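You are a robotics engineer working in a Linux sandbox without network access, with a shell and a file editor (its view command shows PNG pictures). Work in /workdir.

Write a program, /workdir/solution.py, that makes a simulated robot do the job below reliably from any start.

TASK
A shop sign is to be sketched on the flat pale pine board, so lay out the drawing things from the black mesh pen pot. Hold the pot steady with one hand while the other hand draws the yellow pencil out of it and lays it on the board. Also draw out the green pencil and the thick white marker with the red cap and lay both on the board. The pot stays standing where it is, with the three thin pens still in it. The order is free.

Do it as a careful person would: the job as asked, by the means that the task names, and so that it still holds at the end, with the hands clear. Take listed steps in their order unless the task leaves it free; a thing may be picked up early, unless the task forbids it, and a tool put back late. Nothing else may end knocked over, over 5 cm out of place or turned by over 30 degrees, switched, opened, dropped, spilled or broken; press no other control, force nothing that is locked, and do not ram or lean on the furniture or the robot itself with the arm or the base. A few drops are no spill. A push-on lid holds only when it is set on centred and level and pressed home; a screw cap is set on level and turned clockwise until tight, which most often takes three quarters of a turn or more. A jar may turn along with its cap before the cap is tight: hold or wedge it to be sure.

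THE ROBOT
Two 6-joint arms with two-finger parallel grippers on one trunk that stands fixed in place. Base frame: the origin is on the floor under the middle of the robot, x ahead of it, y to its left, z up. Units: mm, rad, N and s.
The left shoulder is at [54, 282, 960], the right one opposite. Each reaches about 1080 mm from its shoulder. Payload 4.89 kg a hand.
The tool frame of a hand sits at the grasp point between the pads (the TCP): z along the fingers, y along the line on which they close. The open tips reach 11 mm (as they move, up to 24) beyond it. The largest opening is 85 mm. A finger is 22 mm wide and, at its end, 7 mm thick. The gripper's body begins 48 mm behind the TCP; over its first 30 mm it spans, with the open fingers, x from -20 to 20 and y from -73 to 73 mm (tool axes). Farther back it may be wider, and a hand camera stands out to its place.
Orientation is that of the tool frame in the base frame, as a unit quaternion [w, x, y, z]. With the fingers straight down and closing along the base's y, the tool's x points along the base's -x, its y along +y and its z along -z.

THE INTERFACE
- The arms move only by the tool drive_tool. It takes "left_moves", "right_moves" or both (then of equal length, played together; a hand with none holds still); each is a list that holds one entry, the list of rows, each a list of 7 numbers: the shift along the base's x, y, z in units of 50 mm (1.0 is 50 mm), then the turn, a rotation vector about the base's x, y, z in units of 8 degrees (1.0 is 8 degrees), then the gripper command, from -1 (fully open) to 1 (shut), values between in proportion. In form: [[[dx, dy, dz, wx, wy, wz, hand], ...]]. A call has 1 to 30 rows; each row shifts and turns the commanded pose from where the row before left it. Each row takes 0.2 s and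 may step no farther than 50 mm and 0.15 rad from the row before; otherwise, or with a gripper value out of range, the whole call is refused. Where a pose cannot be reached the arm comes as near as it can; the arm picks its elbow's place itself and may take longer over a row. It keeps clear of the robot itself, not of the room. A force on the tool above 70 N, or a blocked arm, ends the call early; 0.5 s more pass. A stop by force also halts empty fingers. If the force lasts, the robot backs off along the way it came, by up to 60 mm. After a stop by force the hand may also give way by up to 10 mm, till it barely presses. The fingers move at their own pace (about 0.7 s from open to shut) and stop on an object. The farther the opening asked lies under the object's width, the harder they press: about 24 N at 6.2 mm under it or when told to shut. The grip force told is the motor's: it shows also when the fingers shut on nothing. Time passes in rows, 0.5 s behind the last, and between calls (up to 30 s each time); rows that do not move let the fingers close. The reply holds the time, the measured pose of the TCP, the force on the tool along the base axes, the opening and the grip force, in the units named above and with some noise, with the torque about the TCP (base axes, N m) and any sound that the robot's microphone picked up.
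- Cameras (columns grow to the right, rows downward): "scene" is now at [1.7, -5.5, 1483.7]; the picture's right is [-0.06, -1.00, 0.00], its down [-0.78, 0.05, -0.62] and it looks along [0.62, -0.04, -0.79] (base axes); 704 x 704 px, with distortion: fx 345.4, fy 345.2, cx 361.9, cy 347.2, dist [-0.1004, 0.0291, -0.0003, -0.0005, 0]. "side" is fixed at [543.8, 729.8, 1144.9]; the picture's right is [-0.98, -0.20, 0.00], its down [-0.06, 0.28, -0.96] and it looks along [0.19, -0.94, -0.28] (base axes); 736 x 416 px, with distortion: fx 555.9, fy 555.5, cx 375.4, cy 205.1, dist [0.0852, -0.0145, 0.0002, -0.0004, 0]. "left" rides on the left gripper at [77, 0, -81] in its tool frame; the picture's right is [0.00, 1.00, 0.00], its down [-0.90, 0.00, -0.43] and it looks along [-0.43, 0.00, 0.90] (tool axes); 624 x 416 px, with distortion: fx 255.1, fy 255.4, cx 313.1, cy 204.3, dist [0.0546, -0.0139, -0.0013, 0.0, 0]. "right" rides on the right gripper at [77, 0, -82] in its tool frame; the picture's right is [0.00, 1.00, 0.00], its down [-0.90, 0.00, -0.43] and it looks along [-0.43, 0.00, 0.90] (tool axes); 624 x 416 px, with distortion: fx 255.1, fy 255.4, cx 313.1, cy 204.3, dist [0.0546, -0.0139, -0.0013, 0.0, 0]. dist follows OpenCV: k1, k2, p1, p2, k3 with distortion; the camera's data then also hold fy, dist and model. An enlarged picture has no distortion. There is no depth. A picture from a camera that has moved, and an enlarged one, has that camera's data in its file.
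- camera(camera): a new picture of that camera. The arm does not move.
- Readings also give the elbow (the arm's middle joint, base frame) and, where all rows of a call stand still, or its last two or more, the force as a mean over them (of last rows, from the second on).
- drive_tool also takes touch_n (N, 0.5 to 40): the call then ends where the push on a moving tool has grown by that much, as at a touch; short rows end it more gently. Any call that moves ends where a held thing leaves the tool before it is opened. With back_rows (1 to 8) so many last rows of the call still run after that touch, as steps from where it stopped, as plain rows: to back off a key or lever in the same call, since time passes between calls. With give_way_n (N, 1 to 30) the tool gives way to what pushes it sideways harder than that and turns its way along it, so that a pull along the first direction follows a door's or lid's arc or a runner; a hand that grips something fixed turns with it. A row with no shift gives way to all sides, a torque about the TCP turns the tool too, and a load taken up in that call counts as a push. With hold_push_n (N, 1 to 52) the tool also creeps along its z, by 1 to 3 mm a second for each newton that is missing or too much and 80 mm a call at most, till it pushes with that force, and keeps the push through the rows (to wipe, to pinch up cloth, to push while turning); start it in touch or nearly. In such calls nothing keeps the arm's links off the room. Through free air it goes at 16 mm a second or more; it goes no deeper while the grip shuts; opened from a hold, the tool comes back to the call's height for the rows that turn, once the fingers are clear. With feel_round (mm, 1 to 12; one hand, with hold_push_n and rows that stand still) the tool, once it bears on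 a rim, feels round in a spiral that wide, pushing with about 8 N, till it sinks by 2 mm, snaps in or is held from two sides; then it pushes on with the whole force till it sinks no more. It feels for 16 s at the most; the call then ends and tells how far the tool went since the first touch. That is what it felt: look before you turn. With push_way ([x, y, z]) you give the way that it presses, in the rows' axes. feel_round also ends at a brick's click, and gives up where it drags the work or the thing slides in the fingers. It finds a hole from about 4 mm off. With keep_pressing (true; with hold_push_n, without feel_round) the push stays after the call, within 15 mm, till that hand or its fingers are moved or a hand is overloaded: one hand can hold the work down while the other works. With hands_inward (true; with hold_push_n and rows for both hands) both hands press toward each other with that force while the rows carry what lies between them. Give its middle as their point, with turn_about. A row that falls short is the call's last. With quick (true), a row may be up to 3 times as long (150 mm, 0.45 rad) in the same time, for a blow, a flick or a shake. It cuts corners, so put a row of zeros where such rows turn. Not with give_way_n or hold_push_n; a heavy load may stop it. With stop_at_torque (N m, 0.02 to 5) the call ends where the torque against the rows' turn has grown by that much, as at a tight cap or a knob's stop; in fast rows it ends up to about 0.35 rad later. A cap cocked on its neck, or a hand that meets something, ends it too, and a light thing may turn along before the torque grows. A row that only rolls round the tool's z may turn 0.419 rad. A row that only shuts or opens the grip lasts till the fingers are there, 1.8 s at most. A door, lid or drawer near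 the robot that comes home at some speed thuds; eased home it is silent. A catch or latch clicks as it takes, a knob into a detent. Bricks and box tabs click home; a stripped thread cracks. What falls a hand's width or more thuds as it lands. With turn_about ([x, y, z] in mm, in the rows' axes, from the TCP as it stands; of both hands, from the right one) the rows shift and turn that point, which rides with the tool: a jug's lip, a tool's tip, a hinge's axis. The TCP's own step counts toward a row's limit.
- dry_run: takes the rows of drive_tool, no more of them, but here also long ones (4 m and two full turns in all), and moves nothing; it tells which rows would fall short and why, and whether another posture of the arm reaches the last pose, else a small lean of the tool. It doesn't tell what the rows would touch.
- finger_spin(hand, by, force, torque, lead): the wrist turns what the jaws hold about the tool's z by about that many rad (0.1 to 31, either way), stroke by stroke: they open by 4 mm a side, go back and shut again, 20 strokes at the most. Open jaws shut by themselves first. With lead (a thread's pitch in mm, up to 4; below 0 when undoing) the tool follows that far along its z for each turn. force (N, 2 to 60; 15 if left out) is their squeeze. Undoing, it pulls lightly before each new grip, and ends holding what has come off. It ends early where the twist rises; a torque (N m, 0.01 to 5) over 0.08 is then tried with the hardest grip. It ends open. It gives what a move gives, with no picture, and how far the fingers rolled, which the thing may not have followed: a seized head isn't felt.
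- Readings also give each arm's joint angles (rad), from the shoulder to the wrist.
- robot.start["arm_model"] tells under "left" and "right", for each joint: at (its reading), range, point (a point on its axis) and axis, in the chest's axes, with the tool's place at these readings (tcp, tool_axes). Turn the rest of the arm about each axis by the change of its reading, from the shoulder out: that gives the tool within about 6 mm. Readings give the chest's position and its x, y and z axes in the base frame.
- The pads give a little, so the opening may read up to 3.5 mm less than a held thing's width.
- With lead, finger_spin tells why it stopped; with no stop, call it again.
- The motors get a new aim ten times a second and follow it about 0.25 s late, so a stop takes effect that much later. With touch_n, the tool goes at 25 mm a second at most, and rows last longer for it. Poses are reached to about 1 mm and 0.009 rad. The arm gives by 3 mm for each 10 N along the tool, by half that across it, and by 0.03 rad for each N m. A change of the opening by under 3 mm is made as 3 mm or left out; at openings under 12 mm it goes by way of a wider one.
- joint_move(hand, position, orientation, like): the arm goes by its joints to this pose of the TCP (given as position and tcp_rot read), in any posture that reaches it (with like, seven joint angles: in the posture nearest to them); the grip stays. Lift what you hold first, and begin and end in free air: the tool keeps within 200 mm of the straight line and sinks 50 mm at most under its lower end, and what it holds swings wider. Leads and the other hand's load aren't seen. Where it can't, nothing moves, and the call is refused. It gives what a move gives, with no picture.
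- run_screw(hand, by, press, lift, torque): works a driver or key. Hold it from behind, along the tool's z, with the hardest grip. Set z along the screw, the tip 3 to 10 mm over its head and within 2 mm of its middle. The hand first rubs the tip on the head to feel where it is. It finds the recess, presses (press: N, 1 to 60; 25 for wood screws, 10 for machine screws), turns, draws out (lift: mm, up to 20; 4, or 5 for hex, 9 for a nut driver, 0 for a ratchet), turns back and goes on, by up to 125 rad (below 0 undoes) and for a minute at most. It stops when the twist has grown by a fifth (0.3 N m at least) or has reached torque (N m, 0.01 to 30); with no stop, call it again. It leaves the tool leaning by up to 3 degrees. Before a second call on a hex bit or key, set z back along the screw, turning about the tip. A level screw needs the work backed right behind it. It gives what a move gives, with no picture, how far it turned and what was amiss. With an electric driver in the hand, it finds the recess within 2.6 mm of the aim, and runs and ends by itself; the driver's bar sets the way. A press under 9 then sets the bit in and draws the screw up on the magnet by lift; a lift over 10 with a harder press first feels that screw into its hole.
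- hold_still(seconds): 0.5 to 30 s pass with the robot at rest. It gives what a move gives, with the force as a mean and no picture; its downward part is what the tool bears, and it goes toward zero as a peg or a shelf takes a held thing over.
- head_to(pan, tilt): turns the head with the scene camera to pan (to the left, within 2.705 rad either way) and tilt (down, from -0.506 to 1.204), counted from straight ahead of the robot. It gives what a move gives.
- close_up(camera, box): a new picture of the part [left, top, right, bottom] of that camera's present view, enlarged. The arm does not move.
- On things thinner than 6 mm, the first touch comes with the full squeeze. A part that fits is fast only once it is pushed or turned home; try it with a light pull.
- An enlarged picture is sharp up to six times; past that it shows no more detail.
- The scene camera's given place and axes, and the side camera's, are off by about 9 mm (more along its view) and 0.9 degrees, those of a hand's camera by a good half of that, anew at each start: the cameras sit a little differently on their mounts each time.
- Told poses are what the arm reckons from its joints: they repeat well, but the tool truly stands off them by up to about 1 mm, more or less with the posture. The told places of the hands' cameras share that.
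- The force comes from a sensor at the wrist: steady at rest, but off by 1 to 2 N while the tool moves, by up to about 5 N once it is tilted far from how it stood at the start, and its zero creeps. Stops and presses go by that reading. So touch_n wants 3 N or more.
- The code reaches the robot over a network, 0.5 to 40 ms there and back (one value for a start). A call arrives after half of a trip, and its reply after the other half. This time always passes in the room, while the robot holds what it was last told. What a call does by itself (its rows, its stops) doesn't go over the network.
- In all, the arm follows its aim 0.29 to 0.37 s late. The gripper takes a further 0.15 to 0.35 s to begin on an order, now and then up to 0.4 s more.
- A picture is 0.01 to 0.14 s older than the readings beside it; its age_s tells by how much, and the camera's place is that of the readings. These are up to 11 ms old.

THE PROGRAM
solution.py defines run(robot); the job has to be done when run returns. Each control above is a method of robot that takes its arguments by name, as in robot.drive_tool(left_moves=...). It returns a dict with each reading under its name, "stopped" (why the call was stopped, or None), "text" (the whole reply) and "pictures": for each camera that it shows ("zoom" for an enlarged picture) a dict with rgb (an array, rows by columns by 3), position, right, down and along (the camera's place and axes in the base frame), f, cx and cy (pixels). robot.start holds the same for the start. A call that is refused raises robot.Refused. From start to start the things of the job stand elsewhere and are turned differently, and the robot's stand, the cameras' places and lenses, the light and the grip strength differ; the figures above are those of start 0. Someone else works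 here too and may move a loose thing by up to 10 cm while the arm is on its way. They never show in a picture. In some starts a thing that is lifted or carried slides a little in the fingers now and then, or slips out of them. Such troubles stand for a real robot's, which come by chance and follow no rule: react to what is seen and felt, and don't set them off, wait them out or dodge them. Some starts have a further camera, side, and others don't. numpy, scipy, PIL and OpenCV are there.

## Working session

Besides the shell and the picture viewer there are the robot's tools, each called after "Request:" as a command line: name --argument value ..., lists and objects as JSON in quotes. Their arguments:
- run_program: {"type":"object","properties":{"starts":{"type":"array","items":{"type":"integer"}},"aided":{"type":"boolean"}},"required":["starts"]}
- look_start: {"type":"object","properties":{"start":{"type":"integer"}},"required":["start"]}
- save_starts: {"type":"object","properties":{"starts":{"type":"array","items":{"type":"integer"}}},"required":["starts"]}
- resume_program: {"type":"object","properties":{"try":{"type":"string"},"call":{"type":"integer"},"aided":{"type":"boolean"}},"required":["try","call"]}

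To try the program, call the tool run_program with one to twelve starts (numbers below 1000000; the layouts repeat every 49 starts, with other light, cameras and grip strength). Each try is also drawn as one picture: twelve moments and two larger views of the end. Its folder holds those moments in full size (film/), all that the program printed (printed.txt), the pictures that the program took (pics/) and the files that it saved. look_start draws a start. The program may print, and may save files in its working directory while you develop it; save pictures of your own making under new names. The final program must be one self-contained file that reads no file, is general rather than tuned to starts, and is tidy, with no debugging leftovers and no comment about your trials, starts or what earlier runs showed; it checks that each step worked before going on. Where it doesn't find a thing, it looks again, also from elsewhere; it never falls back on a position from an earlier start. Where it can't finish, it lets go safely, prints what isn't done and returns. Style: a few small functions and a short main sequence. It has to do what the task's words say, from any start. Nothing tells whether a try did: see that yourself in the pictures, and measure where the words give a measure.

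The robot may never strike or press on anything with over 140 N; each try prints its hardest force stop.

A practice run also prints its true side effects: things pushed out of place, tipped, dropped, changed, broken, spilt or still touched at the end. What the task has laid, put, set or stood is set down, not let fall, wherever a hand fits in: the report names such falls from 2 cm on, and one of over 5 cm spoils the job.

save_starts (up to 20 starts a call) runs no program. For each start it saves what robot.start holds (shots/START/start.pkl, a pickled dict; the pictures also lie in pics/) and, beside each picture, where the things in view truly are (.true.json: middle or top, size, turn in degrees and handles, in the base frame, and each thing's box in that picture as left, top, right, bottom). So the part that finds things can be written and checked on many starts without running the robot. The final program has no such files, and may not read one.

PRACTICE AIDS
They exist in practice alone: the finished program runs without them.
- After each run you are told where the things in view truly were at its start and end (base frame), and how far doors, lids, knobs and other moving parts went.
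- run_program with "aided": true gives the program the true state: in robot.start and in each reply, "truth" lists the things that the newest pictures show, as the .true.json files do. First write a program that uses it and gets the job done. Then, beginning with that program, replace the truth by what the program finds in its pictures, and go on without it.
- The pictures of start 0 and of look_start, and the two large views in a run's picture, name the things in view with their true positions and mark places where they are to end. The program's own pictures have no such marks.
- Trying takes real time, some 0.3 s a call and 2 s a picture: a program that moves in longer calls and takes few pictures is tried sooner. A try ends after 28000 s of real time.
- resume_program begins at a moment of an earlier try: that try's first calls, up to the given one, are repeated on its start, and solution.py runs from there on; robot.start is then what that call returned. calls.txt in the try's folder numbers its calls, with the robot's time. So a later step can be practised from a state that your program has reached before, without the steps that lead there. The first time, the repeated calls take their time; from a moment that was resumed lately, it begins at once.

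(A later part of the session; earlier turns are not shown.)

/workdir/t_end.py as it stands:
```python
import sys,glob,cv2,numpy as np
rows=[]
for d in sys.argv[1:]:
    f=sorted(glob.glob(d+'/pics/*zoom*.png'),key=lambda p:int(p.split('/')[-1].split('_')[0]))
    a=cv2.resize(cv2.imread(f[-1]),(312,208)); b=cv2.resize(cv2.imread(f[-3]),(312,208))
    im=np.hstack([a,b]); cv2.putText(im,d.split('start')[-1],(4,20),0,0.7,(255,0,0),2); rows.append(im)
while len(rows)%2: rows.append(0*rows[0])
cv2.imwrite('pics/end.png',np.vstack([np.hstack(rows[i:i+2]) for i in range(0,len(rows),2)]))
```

Request:
run_program --starts '[3000,3001,3002,3003,3004,3005,3006,3007,3008,3009,3010,3011]'

```text
start 3000: the program ran to its end; ended at 340 s after 153 calls; force stops 0; side effects: none; picture: runs/030_start3000/film.png
truly, at the start (base frame, mm): pen pot middle [671.0, 313.0, 784.0], turned -176.0 degrees; pencil middle [657.0, 284.0, 824.0], turned 65.0 degrees; pine board middle [815.0, -160.0, 745.0], turned 174.0 degrees; pencil middle [685.0, 342.0, 824.0], turned -114.0 degrees; marker pen middle [688.0, 312.0, 806.0], turned -69.0 degrees; pen middle [654.0, 336.0, 810.0], turned -56.0 degrees; pen middle [643.0, 312.0, 810.0], turned 6.0 degrees; pen middle [686.0, 289.0, 810.0], turned 120.0 degrees; earring card middle [906.0, 420.0, 1306.0], turned -90.0 degrees; table easel middle [808.0, -520.0, 938.0], turned -138.0 degrees; earring card middle [906.0, 540.0, 1306.0], turned -90.0 degrees
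truly, at the end (base frame, mm): pen pot middle [671.0, 313.0, 784.0], turned -176.0 degrees; pencil middle [867.0, -167.0, 759.0], turned -89.0 degrees; pine board middle [815.0, -160.0, 745.0], turned 174.0 degrees; pencil middle [758.0, -154.0, 759.0], turned -97.0 degrees; marker pen middle [799.0, -157.0, 763.0], turned -96.0 degrees; pen middle [654.0, 336.0, 809.0], turned -56.0 degrees; pen middle [643.0, 310.0, 810.0], turned 14.0 degrees; table easel middle [808.0, -520.0, 938.0], turned -138.0 degrees; pen middle [686.0, 289.0, 810.0], turned 120.0 degrees
Looking again: the marker is not seen where it was
Done: both pencils and the marker lie on the board.

start 3001: the program ran to its end; ended at 334 s after 153 calls; force stops 0; side effects: none; picture: runs/030_start3001/film.png
truly, at the start (base frame, mm): pen pot middle [913.0, 123.0, 784.0], turned 37.0 degrees; pencil middle [909.0, 154.0, 824.0], turned -82.0 degrees; pine board middle [794.0, -144.0, 745.0], turned 4.0 degrees; pencil middle [917.0, 91.0, 824.0], turned 99.0 degrees; marker pen middle [899.0, 114.0, 806.0], turned 144.0 degrees; pen middle [887.0, 134.0, 810.0], turned -27.0 degrees; pen middle [936.0, 139.0, 810.0], turned -141.0 degrees; earring card middle [956.0, 370.0, 1306.0], turned -90.0 degrees; pen middle [940.0, 113.0, 810.0], turned 157.0 degrees; earring card middle [956.0, 490.0, 1306.0], turned -90.0 degrees
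truly, at the end (base frame, mm): pen pot middle [913.0, 121.0, 784.0], turned 37.0 degrees; pencil middle [738.0, -150.0, 759.0], turned 78.0 degrees; pine board middle [794.0, -144.0, 745.0], turned 4.0 degrees; pencil middle [849.0, -140.0, 759.0], turned -87.0 degrees; marker pen middle [795.0, -143.0, 763.0], turned -86.0 degrees; table easel middle [858.0, -570.0, 938.0], turned -138.0 degrees
Done: both pencils and the marker lie on the board.

start 3002: the program ran to its end; ended at 275 s after 128 calls; force stops 0; side effects: none; picture: runs/030_start3002/film.png
truly, at the start (base frame, mm): pen pot middle [855.0, -5.0, 784.0], turned -44.0 degrees; pencil middle [886.0, 4.0, 824.0], turned -163.0 degrees; pine board middle [751.0, -221.0, 745.0], turned -5.0 degrees; pencil middle [825.0, -15.0, 824.0], turned 19.0 degrees; marker pen middle [844.0, 8.0, 806.0], turned 63.0 degrees; table easel middle [808.0, -570.0, 938.0], turned -138.0 degrees
truly, at the end (base frame, mm): pen pot middle [855.0, -6.0, 784.0], turned -44.0 degrees; pencil middle [794.0, -224.0, 759.0], turned -95.0 degrees; pine board middle [751.0, -221.0, 745.0], turned -5.0 degrees; pencil middle [697.0, -217.0, 759.0], turned -95.0 degrees; marker pen middle [753.0, -226.0, 765.0], turned 85.0 degrees; table easel middle [808.0, -570.0, 938.0], turned -138.0 degrees
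Done: both pencils and the marker lie on the board.

start 3003: the program ran to its end; ended at 410 s after 184 calls; force stops 0; side effects: none; picture: runs/030_start3003/film.png
truly, at the start (base frame, mm): pen pot middle [798.0, 129.0, 784.0], turned -124.0 degrees; pencil middle [812.0, 100.0, 824.0], turned 117.0 degrees; pine board middle [873.0, -116.0, 745.0], turned -8.0 degrees; pencil middle [784.0, 157.0, 824.0], turned -62.0 degrees; marker pen middle [809.0, 141.0, 806.0], turned -18.0 degrees; pen middle [781.0, 106.0, 810.0], turned 58.0 degrees; pen middle [769.0, 130.0, 810.0], turned -4.0 degrees; table easel middle [858.0, -470.0, 938.0], turned -138.0 degrees
truly, at the end (base frame, mm): pen pot middle [799.0, 129.0, 784.0], turned -124.0 degrees; pencil middle [859.0, -111.0, 759.0], turned -82.0 degrees; pine board middle [873.0, -116.0, 745.0], turned -8.0 degrees; pencil middle [816.0, -108.0, 759.0], turned 83.0 degrees; marker pen middle [898.0, -116.0, 765.0], turned -82.0 degrees; table easel middle [858.0, -470.0, 938.0], turned -138.0 degrees; dust cloth middle [468.0, -759.0, 756.0], its own corners [[629.0, -820.0, 736.0], [450.0, -809.0, 736.0], [300.0, -709.0, 736.0], [521.0, -701.0, 738.0]], 20% lying open
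Looking again: the thing slipped out of the left hand
Looking again: the thing slipped out of the right hand
Done: both pencils and the marker lie on the board.

start 3004: the program ran to its end; ended at 365 s after 171 calls; force stops 0; side effects: none; picture: runs/030_start3004/film.png
truly, at the start (base frame, mm): pen pot middle [820.0, 266.0, 784.0], turned 89.0 degrees; pencil middle [792.0, 282.0, 824.0], turned -30.0 degrees; pine board middle [706.0, -174.0, 745.0], turned 81.0 degrees; pencil middle [848.0, 250.0, 824.0], turned 151.0 degrees; marker pen middle [818.0, 249.0, 806.0], turned -164.0 degrees; pen middle [795.0, 253.0, 810.0], turned 25.0 degrees; pen middle [821.0, 294.0, 810.0], turned -89.0 degrees; pen middle [844.0, 281.0, 810.0], turned -151.0 degrees
truly, at the end (base frame, mm): pen pot middle [820.0, 265.0, 784.0], turned 89.0 degrees; pencil middle [714.0, -117.0, 759.0], turned -10.0 degrees; pine board middle [706.0, -174.0, 745.0], turned 81.0 degrees; pencil middle [690.0, -228.0, 759.0], turned -9.0 degrees; marker pen middle [706.0, -172.0, 763.0], turned -9.0 degrees; table easel middle [808.0, -520.0, 938.0], turned -138.0 degrees
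Looking again: the thing slipped out of the right hand
Done: both pencils and the marker lie on the board.

start 3005: the program ran to its end; ended at 332 s after 149 calls; force stops 0; side effects: none; picture: runs/030_start3005/film.png
truly, at the start (base frame, mm): pen pot middle [913.0, 40.0, 784.0], turned 89.0 degrees; pencil middle [885.0, 56.0, 824.0], turned -30.0 degrees; pine board middle [772.0, -185.0, 745.0], turned 61.0 degrees; pencil middle [941.0, 24.0, 824.0], turned 151.0 degrees; marker pen middle [911.0, 23.0, 806.0], turned -164.0 degrees; table easel middle [858.0, -570.0, 938.0], turned -138.0 degrees
truly, at the end (base frame, mm): pen pot middle [913.0, 39.0, 784.0], turned 89.0 degrees; pencil middle [739.0, -235.0, 759.0], turned -29.0 degrees; pine board middle [772.0, -185.0, 745.0], turned 61.0 degrees; pencil middle [796.0, -136.0, 759.0], turned -20.0 degrees; marker pen middle [766.0, -183.0, 763.0], turned -29.0 degrees; table easel middle [858.0, -570.0, 938.0], turned -138.0 degrees
Looking again: the marker is not seen where it was
Done: both pencils and the marker lie on the board.

start 3006: the program ran to its end; ended at 287 s after 127 calls; force stops 0; side effects: none; picture: runs/030_start3006/film.png
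truly, at the start (base frame, mm): pen pot middle [665.0, 213.0, 784.0], turned 162.0 degrees; pencil middle [641.0, 191.0, 824.0], turned 43.0 degrees; pine board middle [742.0, -122.0, 745.0], turned -54.0 degrees; pencil middle [689.0, 234.0, 824.0], turned -136.0 degrees; marker pen middle [680.0, 206.0, 806.0], turned -92.0 degrees; pen middle [658.0, 241.0, 810.0], turned -78.0 degrees; pen middle [670.0, 185.0, 810.0], turned 98.0 degrees; pen middle [639.0, 222.0, 810.0], turned -16.0 degrees; earring card middle [906.0, 420.0, 1306.0], turned -90.0 degrees; earring card middle [906.0, 540.0, 1306.0], turned -90.0 degrees; table easel middle [808.0, -520.0, 938.0], turned -138.0 degrees
truly, at the end (base frame, mm): pen pot middle [667.0, 214.0, 784.0], turned 162.0 degrees; pencil middle [767.0, -160.0, 759.0], turned 35.0 degrees; pine board middle [742.0, -122.0, 745.0], turned -54.0 degrees; pencil middle [712.0, -79.0, 759.0], turned 35.0 degrees; marker pen middle [742.0, -129.0, 764.0], turned 18.0 degrees; table easel middle [808.0, -520.0, 938.0], turned -138.0 degrees; pen middle [659.0, 241.0, 809.0], turned -78.0 degrees; pen middle [639.0, 222.0, 810.0], turned -5.0 degrees; pen middle [671.0, 186.0, 810.0], turned 96.0 degrees
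Done: both pencils and the marker lie on the board.

start 3007: the program ran to its end; ended at 277 s after 126 calls; force stops 0; side effects: none; picture: runs/030_start3007/film.png
truly, at the start (base frame, mm): pen pot middle [935.0, 171.0, 784.0], turned -103.0 degrees; pencil middle [959.0, 149.0, 824.0], turned 138.0 degrees; pine board middle [743.0, -56.0, 745.0], turned -175.0 degrees; pencil middle [911.0, 192.0, 824.0], turned -41.0 degrees; marker pen middle [941.0, 186.0, 806.0], turned 4.0 degrees; table easel middle [858.0, -520.0, 938.0], turned -138.0 degrees; earring card middle [956.0, 420.0, 1306.0], turned -90.0 degrees; pen middle [908.0, 161.0, 810.0], turned 17.0 degrees
truly, at the end (base frame, mm): pen pot middle [935.0, 170.0, 784.0], turned -103.0 degrees; pencil middle [681.0, -60.0, 759.0], turned -83.0 degrees; pine board middle [743.0, -56.0, 745.0], turned -175.0 degrees; pencil middle [793.0, -51.0, 759.0], turned -85.0 degrees; marker pen middle [735.0, -49.0, 765.0], turned -83.0 degrees; table easel middle [858.0, -520.0, 938.0], turned -138.0 degrees
Done: both pencils and the marker lie on the board.

start 3008: the program ran to its end; ended at 291 s after 128 calls; force stops 0; side effects: none; picture: runs/030_start3008/film.png
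truly, at the start (base frame, mm): pen pot middle [676.0, 173.0, 784.0], turned 174.0 degrees; pencil middle [658.0, 147.0, 824.0], turned 55.0 degrees; pine board middle [734.0, -90.0, 745.0], turned -145.0 degrees; pencil middle [694.0, 199.0, 824.0], turned -124.0 degrees; marker pen middle [692.0, 169.0, 806.0], turned -79.0 degrees; pen middle [663.0, 198.0, 810.0], turned -66.0 degrees; pen middle [648.0, 176.0, 810.0], turned -4.0 degrees; pen middle [687.0, 147.0, 810.0], turned 110.0 degrees; table easel middle [808.0, -470.0, 938.0], turned -138.0 degrees
truly, at the end (base frame, mm): pen pot middle [676.0, 172.0, 784.0], turned 174.0 degrees; pencil middle [685.0, -122.0, 759.0], turned -57.0 degrees; pine board middle [734.0, -90.0, 745.0], turned -145.0 degrees; pencil middle [777.0, -62.0, 759.0], turned -57.0 degrees; marker pen middle [731.0, -93.0, 764.0], turned -57.0 degrees; table easel middle [808.0, -470.0, 938.0], turned -138.0 degrees; pen middle [662.0, 197.0, 810.0], turned -62.0 degrees; pen middle [647.0, 175.0, 810.0], turned 2.0 degrees; dust cloth middle [418.0, -759.0, 756.0], its own corners [[579.0, -820.0, 736.0], [400.0, -809.0, 736.0], [250.0, -709.0, 736.0], [471.0, -701.0, 738.0]], 20% lying open
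Done: both pencils and the marker lie on the board.

start 3009: the program ran to its end; ended at 381 s after 171 calls; force stops 0; side effects: none; picture: runs/030_start3009/film.png
truly, at the start (base frame, mm): pen pot middle [766.0, 67.0, 784.0], turned -41.0 degrees; pencil middle [796.0, 77.0, 824.0], turned -160.0 degrees; pine board middle [794.0, -155.0, 745.0], turned -80.0 degrees; pencil middle [736.0, 56.0, 824.0], turned 21.0 degrees; marker pen middle [755.0, 79.0, 806.0], turned 66.0 degrees; pen middle [772.0, 94.0, 810.0], turned -105.0 degrees; earring card middle [906.0, 420.0, 1306.0], turned -90.0 degrees; table easel middle [808.0, -520.0, 938.0], turned -138.0 degrees; pen middle [762.0, 38.0, 810.0], turned 79.0 degrees; pen middle [787.0, 48.0, 810.0], turned 141.0 degrees; earring card middle [906.0, 540.0, 1306.0], turned -90.0 degrees
truly, at the end (base frame, mm): pen pot middle [766.0, 66.0, 784.0], turned -41.0 degrees; pencil middle [803.0, -198.0, 759.0], turned 19.0 degrees; pine board middle [794.0, -155.0, 745.0], turned -80.0 degrees; pencil middle [787.0, -96.0, 759.0], turned 2.0 degrees; marker pen middle [793.0, -140.0, 765.0], turned 1.0 degrees; table easel middle [808.0, -520.0, 938.0], turned -138.0 degrees
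Looking again: the thing slipped out of the right hand
Done: both pencils and the marker lie on the board.

start 3010: the program ran to its end; ended at 273 s after 125 calls; force stops 0; side effects: none; picture: runs/030_start3010/film.png
truly, at the start (base frame, mm): pen pot middle [711.0, 305.0, 784.0], turned 23.0 degrees; pencil middle [715.0, 336.0, 824.0], turned -96.0 degrees; pine board middle [754.0, -78.0, 745.0], turned -158.0 degrees; pencil middle [708.0, 273.0, 824.0], turned 85.0 degrees; marker pen middle [695.0, 300.0, 806.0], turned 130.0 degrees; pen middle [689.0, 322.0, 810.0], turned -41.0 degrees; pen middle [737.0, 315.0, 810.0], turned -155.0 degrees; pen middle [735.0, 288.0, 810.0], turned 143.0 degrees; earring card middle [906.0, 470.0, 1306.0], turned -90.0 degrees; earring card middle [906.0, 590.0, 1306.0], turned -90.0 degrees
truly, at the end (base frame, mm): pen pot middle [712.0, 305.0, 784.0], turned 24.0 degrees; pencil middle [704.0, -96.0, 759.0], turned -67.0 degrees; pine board middle [754.0, -78.0, 745.0], turned -158.0 degrees; pencil middle [810.0, -52.0, 759.0], turned -67.0 degrees; marker pen middle [757.0, -76.0, 765.0], turned -68.0 degrees; table easel middle [808.0, -470.0, 938.0], turned -138.0 degrees; pen middle [690.0, 322.0, 810.0], turned -43.0 degrees; pen middle [738.0, 317.0, 810.0], turned -144.0 degrees; pen middle [736.0, 289.0, 809.0], turned 143.0 degrees; dust cloth middle [418.0, -759.0, 756.0], its own corners [[579.0, -820.0, 736.0], [400.0, -809.0, 736.0], [250.0, -709.0, 736.0], [471.0, -701.0, 738.0]], 20% lying open
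Done: both pencils and the marker lie on the board.

start 3011: the program ran to its end; ended at 291 s after 126 calls; force stops 0; side effects: none; picture: runs/030_start3011/film.png
truly, at the start (base frame, mm): pen pot middle [758.0, 122.0, 784.0], turned -102.0 degrees; pencil middle [782.0, 101.0, 824.0], turned 139.0 degrees; pine board middle [773.0, -118.0, 745.0], turned 88.0 degrees; pencil middle [734.0, 143.0, 824.0], turned -40.0 degrees; marker pen middle [764.0, 138.0, 806.0], turned 4.0 degrees; pen middle [731.0, 112.0, 810.0], turned 18.0 degrees; pen middle [751.0, 95.0, 810.0], turned 80.0 degrees; pen middle [785.0, 130.0, 810.0], turned -166.0 degrees; table easel middle [808.0, -470.0, 938.0], turned -138.0 degrees
truly, at the end (base frame, mm): pen pot middle [758.0, 122.0, 784.0], turned -102.0 degrees; pencil middle [772.0, -177.0, 759.0], turned -2.0 degrees; pine board middle [773.0, -118.0, 745.0], turned 88.0 degrees; pencil middle [775.0, -65.0, 759.0], turned -3.0 degrees; marker pen middle [774.0, -122.0, 765.0], turned -3.0 degrees; table easel middle [808.0, -470.0, 938.0], turned -138.0 degrees; dust cloth middle [418.0, -759.0, 756.0], its own corners [[579.0, -820.0, 736.0], [400.0, -809.0, 736.0], [251.0, -709.0, 736.0], [471.0, -700.0, 738.0]], 20% lying open
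Done: both pencils and the marker lie on the board.
```

```bash
cd /workdir; python3 t_end.py runs/030_start*; ls runs/030_start3000/pics | tr '\n' ' '; echo; ls runs/030_start3005/pics | tr '\n' ' '; echo; ls runs/030_start3001/pics | tr '\n' ' '
```

```text
000_left.json 000_left.png 000_right.json 000_right.png 000_scene.json 000_scene.png 000_side.json 000_side.png 005_scene.json 005_scene.png 006_zoom.json 006_zoom.png 008_zoom.json 008_zoom.png 011_zoom.json 011_zoom.png 013_zoom.json 013_zoom.png 018_zoom.json 018_zoom.png 020_zoom.json 020_zoom.png 023_zoom.json 023_zoom.png 027_zoom.json 027_zoom.png 039_left.json 039_left.png 049_scene.json 049_scene.png 050_zoom.json 050_zoom.png 052_zoom.json 052_zoom.png 055_zoom.json 055_zoom.png 057_zoom.json 057_zoom.png 062_zoom.json 062_zoom.png 064_zoom.json 064_zoom.png 067_zoom.json 067_zoom.png 071_zoom.json 071_zoom.png 081_zoom.json 081_zoom.png 089_right.json 089_right.png 104_scene.json 104_scene.png 105_zoom.json 105_zoom.png 107_zoom.json 107_zoom.png 109_zoom.json 109_zoom.png 111_zoom.json 111_zoom.png 115_zoom.json 115_zoom.png 117_zoom.json 117_zoom.png 120_zoom.json 120_zoom.png 124_zoom.json 124_zoom.png 131_scene.json 131_scene.png 132_zoom.json 132_zoom.png 134_zoom.json 134_zoom.png 136_zoom.json 136_zoom.png 138_zoom.json 138_zoom.png 142_zoom.json 142_zoom.png 144_zoom.json 144_zoom.png 146_zoom.json 146_zoom.png 150_zoom.json 150_zoom.png 158_right.json 158_right.png 168_scene.json 168_scene.png 169_zoom.json 169_zoom.png 171_zoom.json 171_zoom.png 173_zoom.json 173_zoom.png 175_zoom.json 175_zoom.png 179_zoom.json 179_zoom.png 181_zoom.json 181_zoom.png 183_zoom.json 183_zoom.png 
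000_left.json 000_left.png 000_right.json 000_right.png 000_scene.json 000_scene.png 000_side.json 000_side.png 005_scene.json 005_scene.png 006_zoom.json 006_zoom.png 009_zoom.json 009_zoom.png 011_zoom.json 011_zoom.png 013_zoom.json 013_zoom.png 017_zoom.json 017_zoom.png 020_zoom.json 020_zoom.png 022_zoom.json 022_zoom.png 027_zoom.json 027_zoom.png 035_left.json 035_left.png 046_scene.json 046_scene.png 047_zoom.json 047_zoom.png 050_zoom.json 050_zoom.png 052_zoom.json 052_zoom.png 054_zoom.json 054_zoom.png 058_zoom.json 058_zoom.png 061_zoom.json 061_zoom.png 063_zoom.json 063_zoom.png 068_zoom.json 068_zoom.png 079_zoom.json 079_zoom.png 088_right.json 088_right.png 101_scene.json 101_scene.png 102_zoom.json 102_zoom.png 104_zoom.json 104_zoom.png 106_zoom.json 106_zoom.png 109_zoom.json 109_zoom.png 112_zoom.json 112_zoom.png 115_zoom.json 115_zoom.png 117_zoom.json 117_zoom.png 121_zoom.json 121_zoom.png 128_scene.json 128_scene.png 129_zoom.json 129_zoom.png 131_zoom.json 131_zoom.png 133_zoom.json 133_zoom.png 135_zoom.json 135_zoom.png 139_zoom.json 139_zoom.png 141_zoom.json 141_zoom.png 143_zoom.json 143_zoom.png 147_zoom.json 147_zoom.png 154_right.json 154_right.png 163_scene.json 163_scene.png 164_zoom.json 164_zoom.png 166_zoom.json 166_zoom.png 168_zoom.json 168_zoom.png 170_zoom.json 170_zoom.png 174_zoom.json 174_zoom.png 176_zoom.json 176_zoom.png 178_zoom.json 178_zoom.png 
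000_left.json 000_left.png 000_right.json 000_right.png 000_scene.json 000_scene.png 000_side.json 000_side.png 005_scene.json 005_scene.png 006_zoom.json 006_zoom.png 009_zoom.json 009_zoom.png 011_zoom.json 011_zoom.png 014_zoom.json 014_zoom.png 018_zoom.json 018_zoom.png 020_zoom.json 020_zoom.png 023_zoom.json 023_zoom.png 027_zoom.json 027_zoom.png 036_left.json 036_left.png 046_scene.json 046_scene.png 047_zoom.json 047_zoom.png 049_zoom.json 049_zoom.png 052_zoom.json 052_zoom.png 054_zoom.json 054_zoom.png 059_zoom.json 059_zoom.png 061_zoom.json 061_zoom.png 064_zoom.json 064_zoom.png 069_zoom.json 069_zoom.png 079_zoom.json 079_zoom.png 089_right.json 089_right.png 104_scene.json 104_scene.png 105_zoom.json 105_zoom.png 107_zoom.json 107_zoom.png 109_zoom.json 109_zoom.png 112_zoom.json 112_zoom.png 115_zoom.json 115_zoom.png 118_zoom.json 118_zoom.png 120_zoom.json 120_zoom.png 124_scene.json 124_scene.png 125_zoom.json 125_zoom.png 127_zoom.json 127_zoom.png 130_right.json 130_right.png 134_zoom.json 134_zoom.png 138_zoom.json 138_zoom.png 146_left.json 146_left.png 155_scene.json 155_scene.png 156_zoom.json 156_zoom.png 158_zoom.json 158_zoom.png 160_zoom.json 160_zoom.png 162_zoom.json 162_zoom.png 166_zoom.json 166_zoom.png 168_zoom.json 168_zoom.png 170_zoom.json 170_zoom.png 173_scene.json 173_scene.png 174_zoom.json 174_zoom.png 176_zoom.json 176_zoom.png 179_right.json 179_right.png 183_zoom.json 183_zoom.png 
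```

View /workdir/pics/end.png

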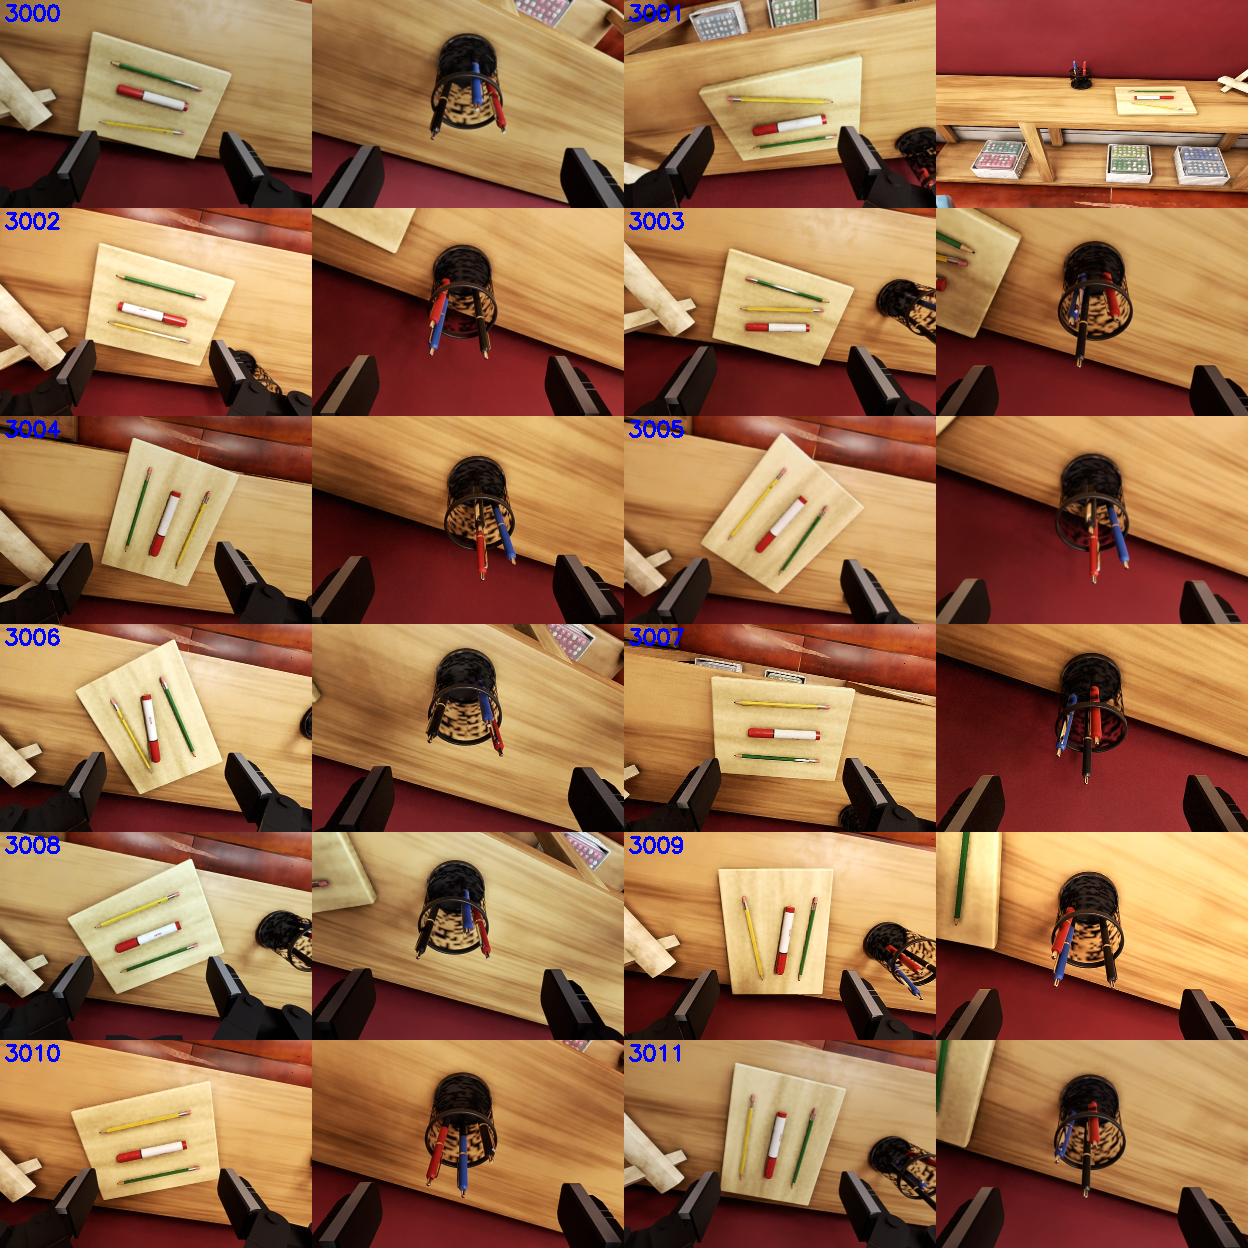

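```bash
cd /workdir; python3 - <<'EOF'
import cv2,numpy as np
L=[('3000','107_zoom'),('3000','124_zoom'),('3000','150_zoom'),('3005','104_zoom'),('3005','121_zoom'),('3005','147_zoom'),('3001','120_zoom'),('3001','127_zoom'),('3001','134_zoom')]
T=[cv2.resize(cv2.imread(f'runs/030_start{s}/pics/{p}.png'),(540,360)) for s,p in L]
cv2.imwrite('pics/m.png',np.vstack([np.hstack(T[i:i+3]) for i in (0,3,6)]))
EOF
```

```text
(no output)
```

View /workdir/pics/m.png

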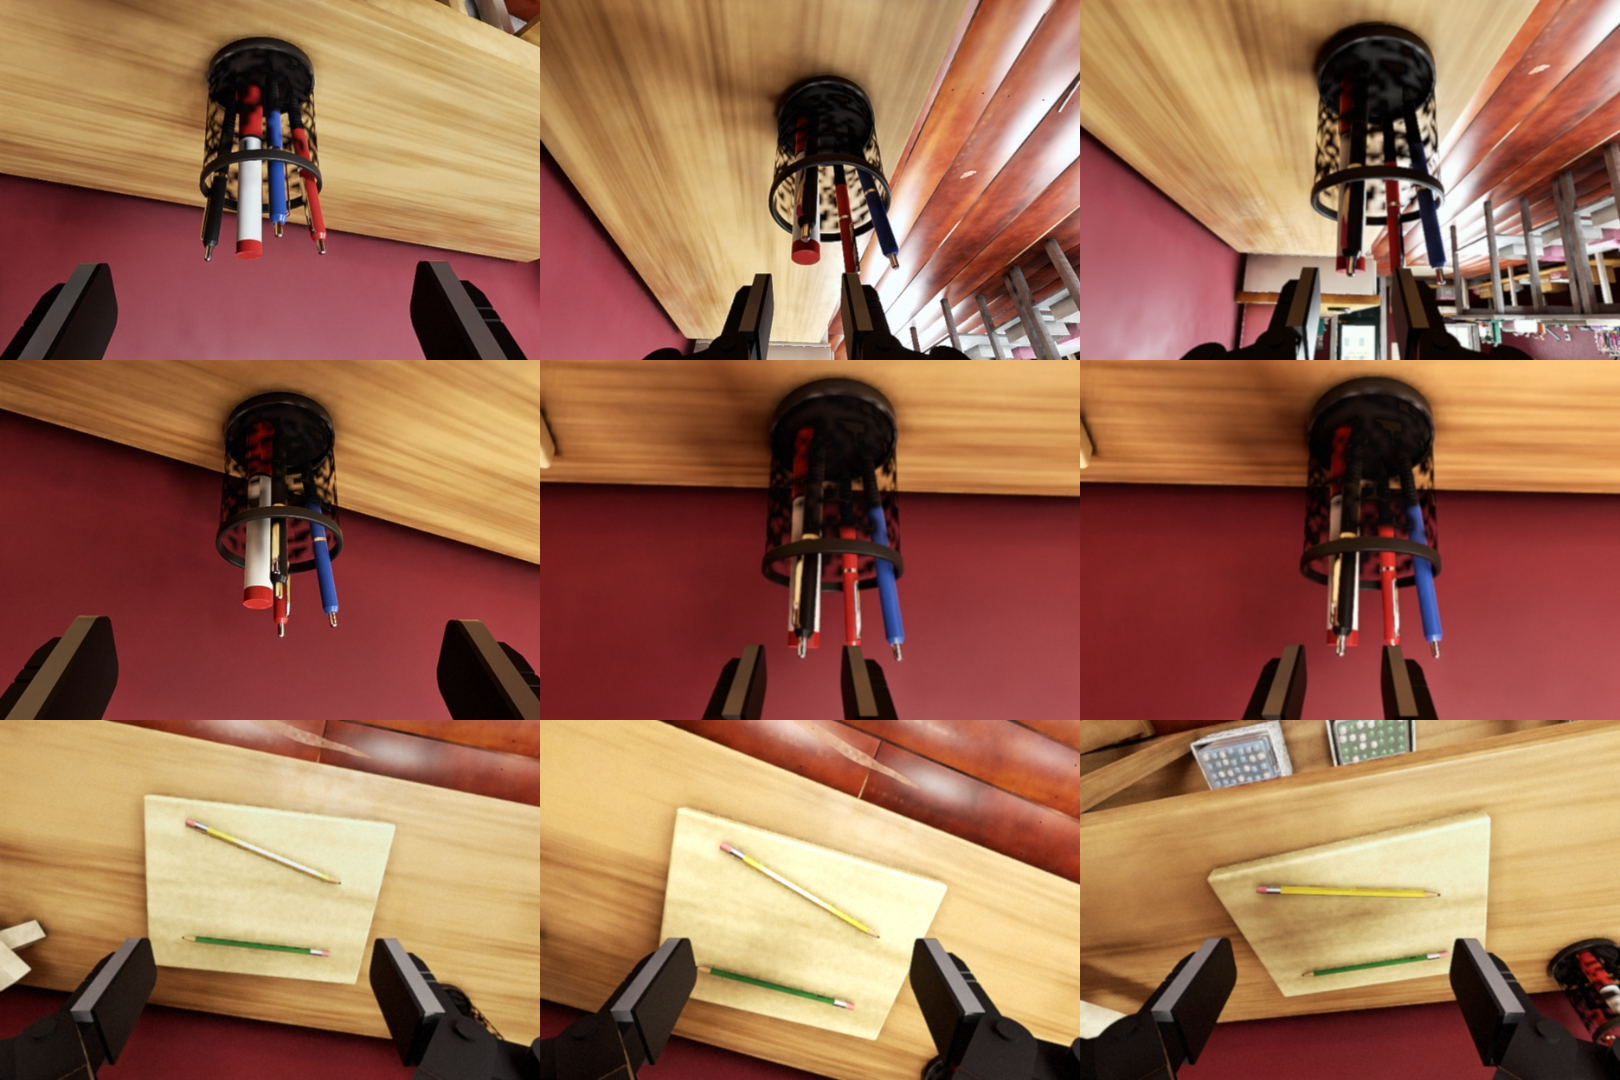

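Request:
run_program --starts '[3012,3013,3014,3015,3016,3017,3018,3019,3020,3021,3022,3023]'

```text
start 3012: the program ran to its end; ended at 323 s after 150 calls; force stops 0; side effects: none; picture: runs/031_start3012/film.png
truly, at the start (base frame, mm): pen pot middle [774.0, 116.0, 784.0], turned 68.0 degrees; pencil middle [754.0, 141.0, 824.0], turned -51.0 degrees; pine board middle [832.0, -161.0, 745.0], turned 179.0 degrees; pencil middle [794.0, 91.0, 824.0], turned 130.0 degrees; marker pen middle [766.0, 101.0, 806.0], turned 174.0 degrees; pen middle [746.0, 113.0, 810.0], turned 4.0 degrees; pen middle [785.0, 142.0, 810.0], turned -110.0 degrees; pen middle [802.0, 121.0, 810.0], turned -172.0 degrees; earring card middle [906.0, 420.0, 1306.0], turned -90.0 degrees; table easel middle [808.0, -520.0, 938.0], turned -138.0 degrees
truly, at the end (base frame, mm): pen pot middle [774.0, 116.0, 784.0], turned 68.0 degrees; pencil middle [895.0, -163.0, 759.0], turned -85.0 degrees; pine board middle [832.0, -161.0, 745.0], turned 179.0 degrees; pencil middle [779.0, -159.0, 759.0], turned -94.0 degrees; marker pen middle [827.0, -159.0, 764.0], turned -79.0 degrees; table easel middle [808.0, -520.0, 938.0], turned -138.0 degrees
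Looking again: the marker is not seen where it was
Done: both pencils and the marker lie on the board.

start 3013: the program ran to its end; ended at 499 s after 220 calls; force stops 0; side effects: none; picture: runs/031_start3013/film.png
truly, at the start (base frame, mm): pen pot middle [659.0, 216.0, 784.0], turned 104.0 degrees; pencil middle [628.0, 225.0, 824.0], turned -15.0 degrees; pine board middle [750.0, -56.0, 745.0], turned -85.0 degrees; pencil middle [690.0, 207.0, 824.0], turned 166.0 degrees; marker pen middle [661.0, 199.0, 806.0], turned -150.0 degrees; pen middle [653.0, 243.0, 810.0], turned -74.0 degrees; pen middle [679.0, 236.0, 810.0], turned -136.0 degrees; pen middle [638.0, 197.0, 810.0], turned 40.0 degrees; earring card middle [906.0, 420.0, 1306.0], turned -90.0 degrees; earring card middle [906.0, 540.0, 1306.0], turned -90.0 degrees
truly, at the end (base frame, mm): pen pot middle [659.0, 215.0, 784.0], turned 103.0 degrees; pencil middle [741.0, -1.0, 759.0], turned 4.0 degrees; pine board middle [750.0, -56.0, 745.0], turned -85.0 degrees; pencil middle [756.0, -110.0, 759.0], turned -176.0 degrees; marker pen middle [746.0, -55.0, 763.0], turned 5.0 degrees; table easel middle [808.0, -520.0, 938.0], turned -138.0 degrees; pen middle [652.0, 243.0, 810.0], turned -68.0 degrees; pen middle [679.0, 236.0, 809.0], turned -137.0 degrees; pen middle [638.0, 196.0, 810.0], turned 39.0 degrees
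Looking again: the thing slipped out of the right hand
Looking again: the thing slipped out of the right hand
Looking again: the yellow pencil is not seen where it was
Done: both pencils and the marker lie on the board.

start 3014: the program ran to its end; ended at 280 s after 125 calls; force stops 0; side effects: none; picture: runs/031_start3014/film.png
truly, at the start (base frame, mm): pen pot middle [875.0, 181.0, 784.0], turned 110.0 degrees; pencil middle [843.0, 186.0, 824.0], turned -9.0 degrees; pine board middle [812.0, -122.0, 745.0], turned 31.0 degrees; pencil middle [907.0, 176.0, 824.0], turned 173.0 degrees; marker pen middle [879.0, 164.0, 806.0], turned -143.0 degrees; table easel middle [858.0, -520.0, 938.0], turned -138.0 degrees; pen middle [866.0, 207.0, 810.0], turned -68.0 degrees; pen middle [856.0, 159.0, 810.0], turned 46.0 degrees; pen middle [892.0, 204.0, 810.0], turned -130.0 degrees
truly, at the end (base frame, mm): pen pot middle [875.0, 180.0, 784.0], turned 110.0 degrees; pencil middle [761.0, -149.0, 759.0], turned -58.0 degrees; pine board middle [812.0, -122.0, 745.0], turned 31.0 degrees; pencil middle [855.0, -92.0, 759.0], turned -59.0 degrees; marker pen middle [809.0, -120.0, 763.0], turned -59.0 degrees; table easel middle [858.0, -520.0, 938.0], turned -138.0 degrees
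Done: both pencils and the marker lie on the board.

start 3015: the program ran to its end; ended at 291 s after 133 calls; force stops 0; side effects: none; picture: runs/031_start3015/film.png
truly, at the start (base frame, mm): pen pot middle [675.0, 84.0, 784.0], turned -27.0 degrees; pencil middle [702.0, 101.0, 824.0], turned -146.0 degrees; pine board middle [771.0, -133.0, 745.0], turned 7.0 degrees; pencil middle [648.0, 66.0, 824.0], turned 35.0 degrees; marker pen middle [661.0, 93.0, 806.0], turned 79.0 degrees; table easel middle [808.0, -520.0, 938.0], turned -138.0 degrees; pen middle [675.0, 112.0, 810.0], turned -91.0 degrees; pen middle [678.0, 55.0, 810.0], turned 93.0 degrees; pen middle [700.0, 70.0, 810.0], turned 155.0 degrees
truly, at the end (base frame, mm): pen pot middle [675.0, 83.0, 784.0], turned -28.0 degrees; pencil middle [715.0, -136.0, 759.0], turned -91.0 degrees; pine board middle [771.0, -133.0, 745.0], turned 7.0 degrees; pencil middle [826.0, -119.0, 759.0], turned -81.0 degrees; marker pen middle [751.0, -128.0, 763.0], turned -90.0 degrees; table easel middle [808.0, -520.0, 938.0], turned -138.0 degrees
Done: both pencils and the marker lie on the board.

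start 3016: the program ran to its end; ended at 289 s after 130 calls; force stops 0; side effects: none; picture: runs/031_start3016/film.png
truly, at the start (base frame, mm): pen pot middle [691.0, 232.0, 784.0], turned 170.0 degrees; pencil middle [671.0, 207.0, 824.0], turned 51.0 degrees; pine board middle [776.0, -94.0, 745.0], turned -156.0 degrees; pencil middle [711.0, 257.0, 824.0], turned -127.0 degrees; marker pen middle [707.0, 227.0, 806.0], turned -83.0 degrees; pen middle [680.0, 258.0, 810.0], turned -70.0 degrees; earring card middle [956.0, 420.0, 1306.0], turned -90.0 degrees; earring card middle [956.0, 540.0, 1306.0], turned -90.0 degrees; pen middle [663.0, 238.0, 810.0], turned -8.0 degrees; pen middle [700.0, 205.0, 810.0], turned 106.0 degrees
truly, at the end (base frame, mm): pen pot middle [691.0, 232.0, 784.0], turned 170.0 degrees; pencil middle [828.0, -73.0, 759.0], turned -66.0 degrees; pine board middle [776.0, -94.0, 745.0], turned -156.0 degrees; pencil middle [724.0, -116.0, 759.0], turned -56.0 degrees; marker pen middle [768.0, -94.0, 764.0], turned -50.0 degrees; pen middle [680.0, 258.0, 809.0], turned -70.0 degrees; pen middle [663.0, 236.0, 810.0], turned 1.0 degrees; table easel middle [858.0, -520.0, 938.0], turned -138.0 degrees; pen middle [700.0, 205.0, 810.0], turned 106.0 degrees
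Done: both pencils and the marker lie on the board.

start 3017: the program ran to its end; ended at 344 s after 155 calls; force stops 0; side effects: none; picture: runs/031_start3017/film.png
truly, at the start (base frame, mm): pen pot middle [848.0, 260.0, 784.0], turned -175.0 degrees; pencil middle [835.0, 231.0, 824.0], turned 66.0 degrees; pine board middle [807.0, -27.0, 745.0], turned -80.0 degrees; pencil middle [861.0, 289.0, 824.0], turned -113.0 degrees; marker pen middle [865.0, 259.0, 806.0], turned -69.0 degrees; pen middle [831.0, 283.0, 810.0], turned -55.0 degrees; pen middle [820.0, 258.0, 810.0], turned 7.0 degrees; pen middle [864.0, 236.0, 810.0], turned 121.0 degrees; earring card middle [956.0, 420.0, 1306.0], turned -90.0 degrees; earring card middle [956.0, 540.0, 1306.0], turned -90.0 degrees
truly, at the end (base frame, mm): pen pot middle [849.0, 260.0, 784.0], turned -176.0 degrees; pencil middle [811.0, -82.0, 759.0], turned 0.0 degrees; pine board middle [807.0, -27.0, 745.0], turned -80.0 degrees; pencil middle [795.0, 30.0, 759.0], turned 10.0 degrees; marker pen middle [805.0, -26.0, 764.0], turned 9.0 degrees; table easel middle [858.0, -520.0, 938.0], turned -138.0 degrees
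Looking again: the thing slipped out of the left hand
Done: both pencils and the marker lie on the board.

start 3018: the program ran to its end; ended at 291 s after 125 calls; force stops 0; side effects: none; picture: runs/031_start3018/film.png
truly, at the start (base frame, mm): pen pot middle [750.0, 120.0, 784.0], turned 137.0 degrees; pencil middle [720.0, 110.0, 824.0], turned 18.0 degrees; pine board middle [866.0, -136.0, 745.0], turned 89.0 degrees; pencil middle [780.0, 129.0, 824.0], turned -161.0 degrees; marker pen middle [761.0, 107.0, 806.0], turned -116.0 degrees; pen middle [730.0, 140.0, 810.0], turned -41.0 degrees; pen middle [755.0, 148.0, 810.0], turned -103.0 degrees; table easel middle [858.0, -470.0, 938.0], turned -138.0 degrees; pen middle [743.0, 92.0, 810.0], turned 73.0 degrees
truly, at the end (base frame, mm): pen pot middle [751.0, 120.0, 784.0], turned 137.0 degrees; pencil middle [865.0, -181.0, 759.0], turned -2.0 degrees; pine board middle [866.0, -136.0, 745.0], turned 89.0 degrees; pencil middle [867.0, -82.0, 759.0], turned -1.0 degrees; marker pen middle [867.0, -124.0, 763.0], turned -1.0 degrees; table easel middle [858.0, -470.0, 938.0], turned -138.0 degrees; dust cloth middle [468.0, -759.0, 756.0], its own corners [[629.0, -820.0, 736.0], [450.0, -809.0, 736.0], [300.0, -709.0, 736.0], [521.0, -701.0, 738.0]], 20% lying open
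Done: both pencils and the marker lie on the board.

start 3019: the program ran to its end; ended at 702 s after 326 calls; force stops 0; side effects: none; picture: runs/031_start3019/film.png
truly, at the start (base frame, mm): pen pot middle [807.0, 332.0, 784.0], turned 155.0 degrees; pencil middle [781.0, 313.0, 824.0], turned 36.0 degrees; pine board middle [757.0, -128.0, 745.0], turned 135.0 degrees; pencil middle [833.0, 350.0, 824.0], turned -143.0 degrees; marker pen middle [821.0, 323.0, 806.0], turned -99.0 degrees; pen middle [782.0, 345.0, 810.0], turned -23.0 degrees; pen middle [804.0, 360.0, 810.0], turned -85.0 degrees; pen middle [809.0, 304.0, 810.0], turned 91.0 degrees
truly, at the end (base frame, mm): pen pot middle [813.0, 332.0, 784.0], turned 156.0 degrees; pencil middle [915.0, 142.0, 739.0], turned 130.0 degrees; pine board middle [757.0, -128.0, 745.0], turned 135.0 degrees; pencil middle [724.0, -87.0, 759.0], turned -137.0 degrees; marker pen middle [827.0, 323.0, 806.0], turned -97.0 degrees; table easel middle [858.0, -520.0, 938.0], turned -138.0 degrees; pen middle [787.0, 344.0, 809.0], turned -16.0 degrees; pen middle [809.0, 360.0, 809.0], turned -84.0 degrees
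Looking again: the thing slipped out of the left hand
Looking again: the thing slipped out of the right hand
Looking again: the fingers did not close on the yellow pencil alone
Looking again: the fingers did not close on the yellow pencil alone
Looking again: the fingers did not close on the yellow pencil alone
Looking again: the fingers did not close on the yellow pencil alone
Looking again: the fingers did not close on the yellow pencil alone
Not done: the yellow pencil is not laid on the board; the marker is not laid on the board

start 3020: the program ran to its end; ended at 271 s after 126 calls; force stops 0; side effects: none; picture: runs/031_start3020/film.png
truly, at the start (base frame, mm): pen pot middle [815.0, 188.0, 784.0], turned 11.0 degrees; pencil middle [825.0, 218.0, 824.0], turned -108.0 degrees; pine board middle [737.0, -159.0, 745.0], turned 16.0 degrees; pencil middle [805.0, 157.0, 824.0], turned 73.0 degrees; marker pen middle [798.0, 187.0, 806.0], turned 117.0 degrees; pen middle [797.0, 210.0, 810.0], turned -53.0 degrees
truly, at the end (base frame, mm): pen pot middle [815.0, 187.0, 784.0], turned 11.0 degrees; pencil middle [679.0, -172.0, 759.0], turned -75.0 degrees; pine board middle [737.0, -159.0, 745.0], turned 16.0 degrees; pencil middle [790.0, -141.0, 759.0], turned -73.0 degrees; marker pen middle [733.0, -162.0, 765.0], turned 105.0 degrees; table easel middle [858.0, -570.0, 938.0], turned -138.0 degrees
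Done: both pencils and the marker lie on the board.

start 3021: the program ran to its end; ended at 345 s after 167 calls; force stops 0; side effects: none; picture: runs/031_start3021/film.png
truly, at the start (base frame, mm): pen pot middle [838.0, 410.0, 784.0], turned -136.0 degrees; pencil middle [846.0, 379.0, 824.0], turned 105.0 degrees; pine board middle [718.0, -97.0, 745.0], turned -6.0 degrees; pencil middle [830.0, 440.0, 824.0], turned -74.0 degrees; marker pen middle [852.0, 420.0, 806.0], turned -29.0 degrees; pen middle [810.0, 416.0, 810.0], turned -16.0 degrees; pen middle [817.0, 391.0, 810.0], turned 46.0 degrees; pen middle [865.0, 401.0, 810.0], turned 160.0 degrees
truly, at the end (base frame, mm): pen pot middle [839.0, 409.0, 784.0], turned -135.0 degrees; pencil middle [664.0, -92.0, 759.0], turned -96.0 degrees; pine board middle [718.0, -97.0, 745.0], turned -6.0 degrees; pencil middle [774.0, -102.0, 759.0], turned -96.0 degrees; marker pen middle [720.0, -96.0, 765.0], turned -96.0 degrees; table easel middle [808.0, -470.0, 938.0], turned -138.0 degrees; dust cloth middle [418.0, -759.0, 756.0], its own corners [[579.0, -820.0, 736.0], [400.0, -809.0, 736.0], [250.0, -709.0, 736.0], [471.0, -701.0, 738.0]], 20% lying open; pen middle [811.0, 416.0, 809.0], turned -16.0 degrees; pen middle [819.0, 389.0, 810.0], turned 56.0 degrees
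Done: both pencils and the marker lie on the board.

start 3022: the program ran to its end; ended at 327 s after 149 calls; force stops 0; side effects: none; picture: runs/031_start3022/film.png
truly, at the start (base frame, mm): pen pot middle [718.0, 337.0, 784.0], turned 51.0 degrees; pencil middle [707.0, 367.0, 824.0], turned -68.0 degrees; pine board middle [741.0, -151.0, 745.0], turned -123.0 degrees; pencil middle [730.0, 307.0, 824.0], turned 113.0 degrees; marker pen middle [706.0, 325.0, 806.0], turned 157.0 degrees; pen middle [690.0, 342.0, 810.0], turned -13.0 degrees; pen middle [737.0, 358.0, 810.0], turned -127.0 degrees; pen middle [747.0, 333.0, 810.0], turned 171.0 degrees; earring card middle [906.0, 540.0, 1306.0], turned -90.0 degrees; earring card middle [906.0, 420.0, 1306.0], turned -90.0 degrees
truly, at the end (base frame, mm): pen pot middle [719.0, 337.0, 784.0], turned 51.0 degrees; pencil middle [709.0, -200.0, 759.0], turned -33.0 degrees; pine board middle [741.0, -151.0, 745.0], turned -123.0 degrees; pencil middle [772.0, -105.0, 759.0], turned -43.0 degrees; marker pen middle [740.0, -153.0, 765.0], turned -41.0 degrees; pen middle [691.0, 342.0, 810.0], turned -14.0 degrees; table easel middle [808.0, -520.0, 938.0], turned -138.0 degrees; pen middle [736.0, 359.0, 810.0], turned -117.0 degrees; pen middle [747.0, 333.0, 809.0], turned 170.0 degrees
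Looking again: the marker is not seen where it was
Done: both pencils and the marker lie on the board.

start 3023: the program ran to its end; ended at 272 s after 129 calls; force stops 0; side effects: none; picture: runs/031_start3023/film.png
truly, at the start (base frame, mm): pen pot middle [762.0, 120.0, 784.0], turned 167.0 degrees; pencil middle [741.0, 96.0, 824.0], turned 48.0 degrees; pine board middle [750.0, -136.0, 745.0], turned -26.0 degrees; pencil middle [783.0, 143.0, 824.0], turned -131.0 degrees; marker pen middle [778.0, 114.0, 806.0], turned -86.0 degrees; earring card middle [906.0, 370.0, 1306.0], turned -90.0 degrees; earring card middle [906.0, 490.0, 1306.0], turned -90.0 degrees; table easel middle [808.0, -570.0, 938.0], turned -138.0 degrees; pen middle [752.0, 147.0, 810.0], turned -73.0 degrees; pen middle [735.0, 127.0, 810.0], turned -11.0 degrees; pen middle [770.0, 93.0, 810.0], turned 103.0 degrees; earring card middle [906.0, 370.0, 1446.0], turned -90.0 degrees; earring card middle [906.0, 490.0, 1446.0], turned -90.0 degrees
truly, at the end (base frame, mm): pen pot middle [762.0, 120.0, 784.0], turned 167.0 degrees; pencil middle [804.0, -158.0, 759.0], turned -108.0 degrees; pine board middle [750.0, -136.0, 745.0], turned -26.0 degrees; pencil middle [702.0, -108.0, 759.0], turned -116.0 degrees; marker pen middle [751.0, -132.0, 764.0], turned -117.0 degrees; table easel middle [808.0, -570.0, 938.0], turned -138.0 degrees
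Done: both pencils and the marker lie on the board.
```

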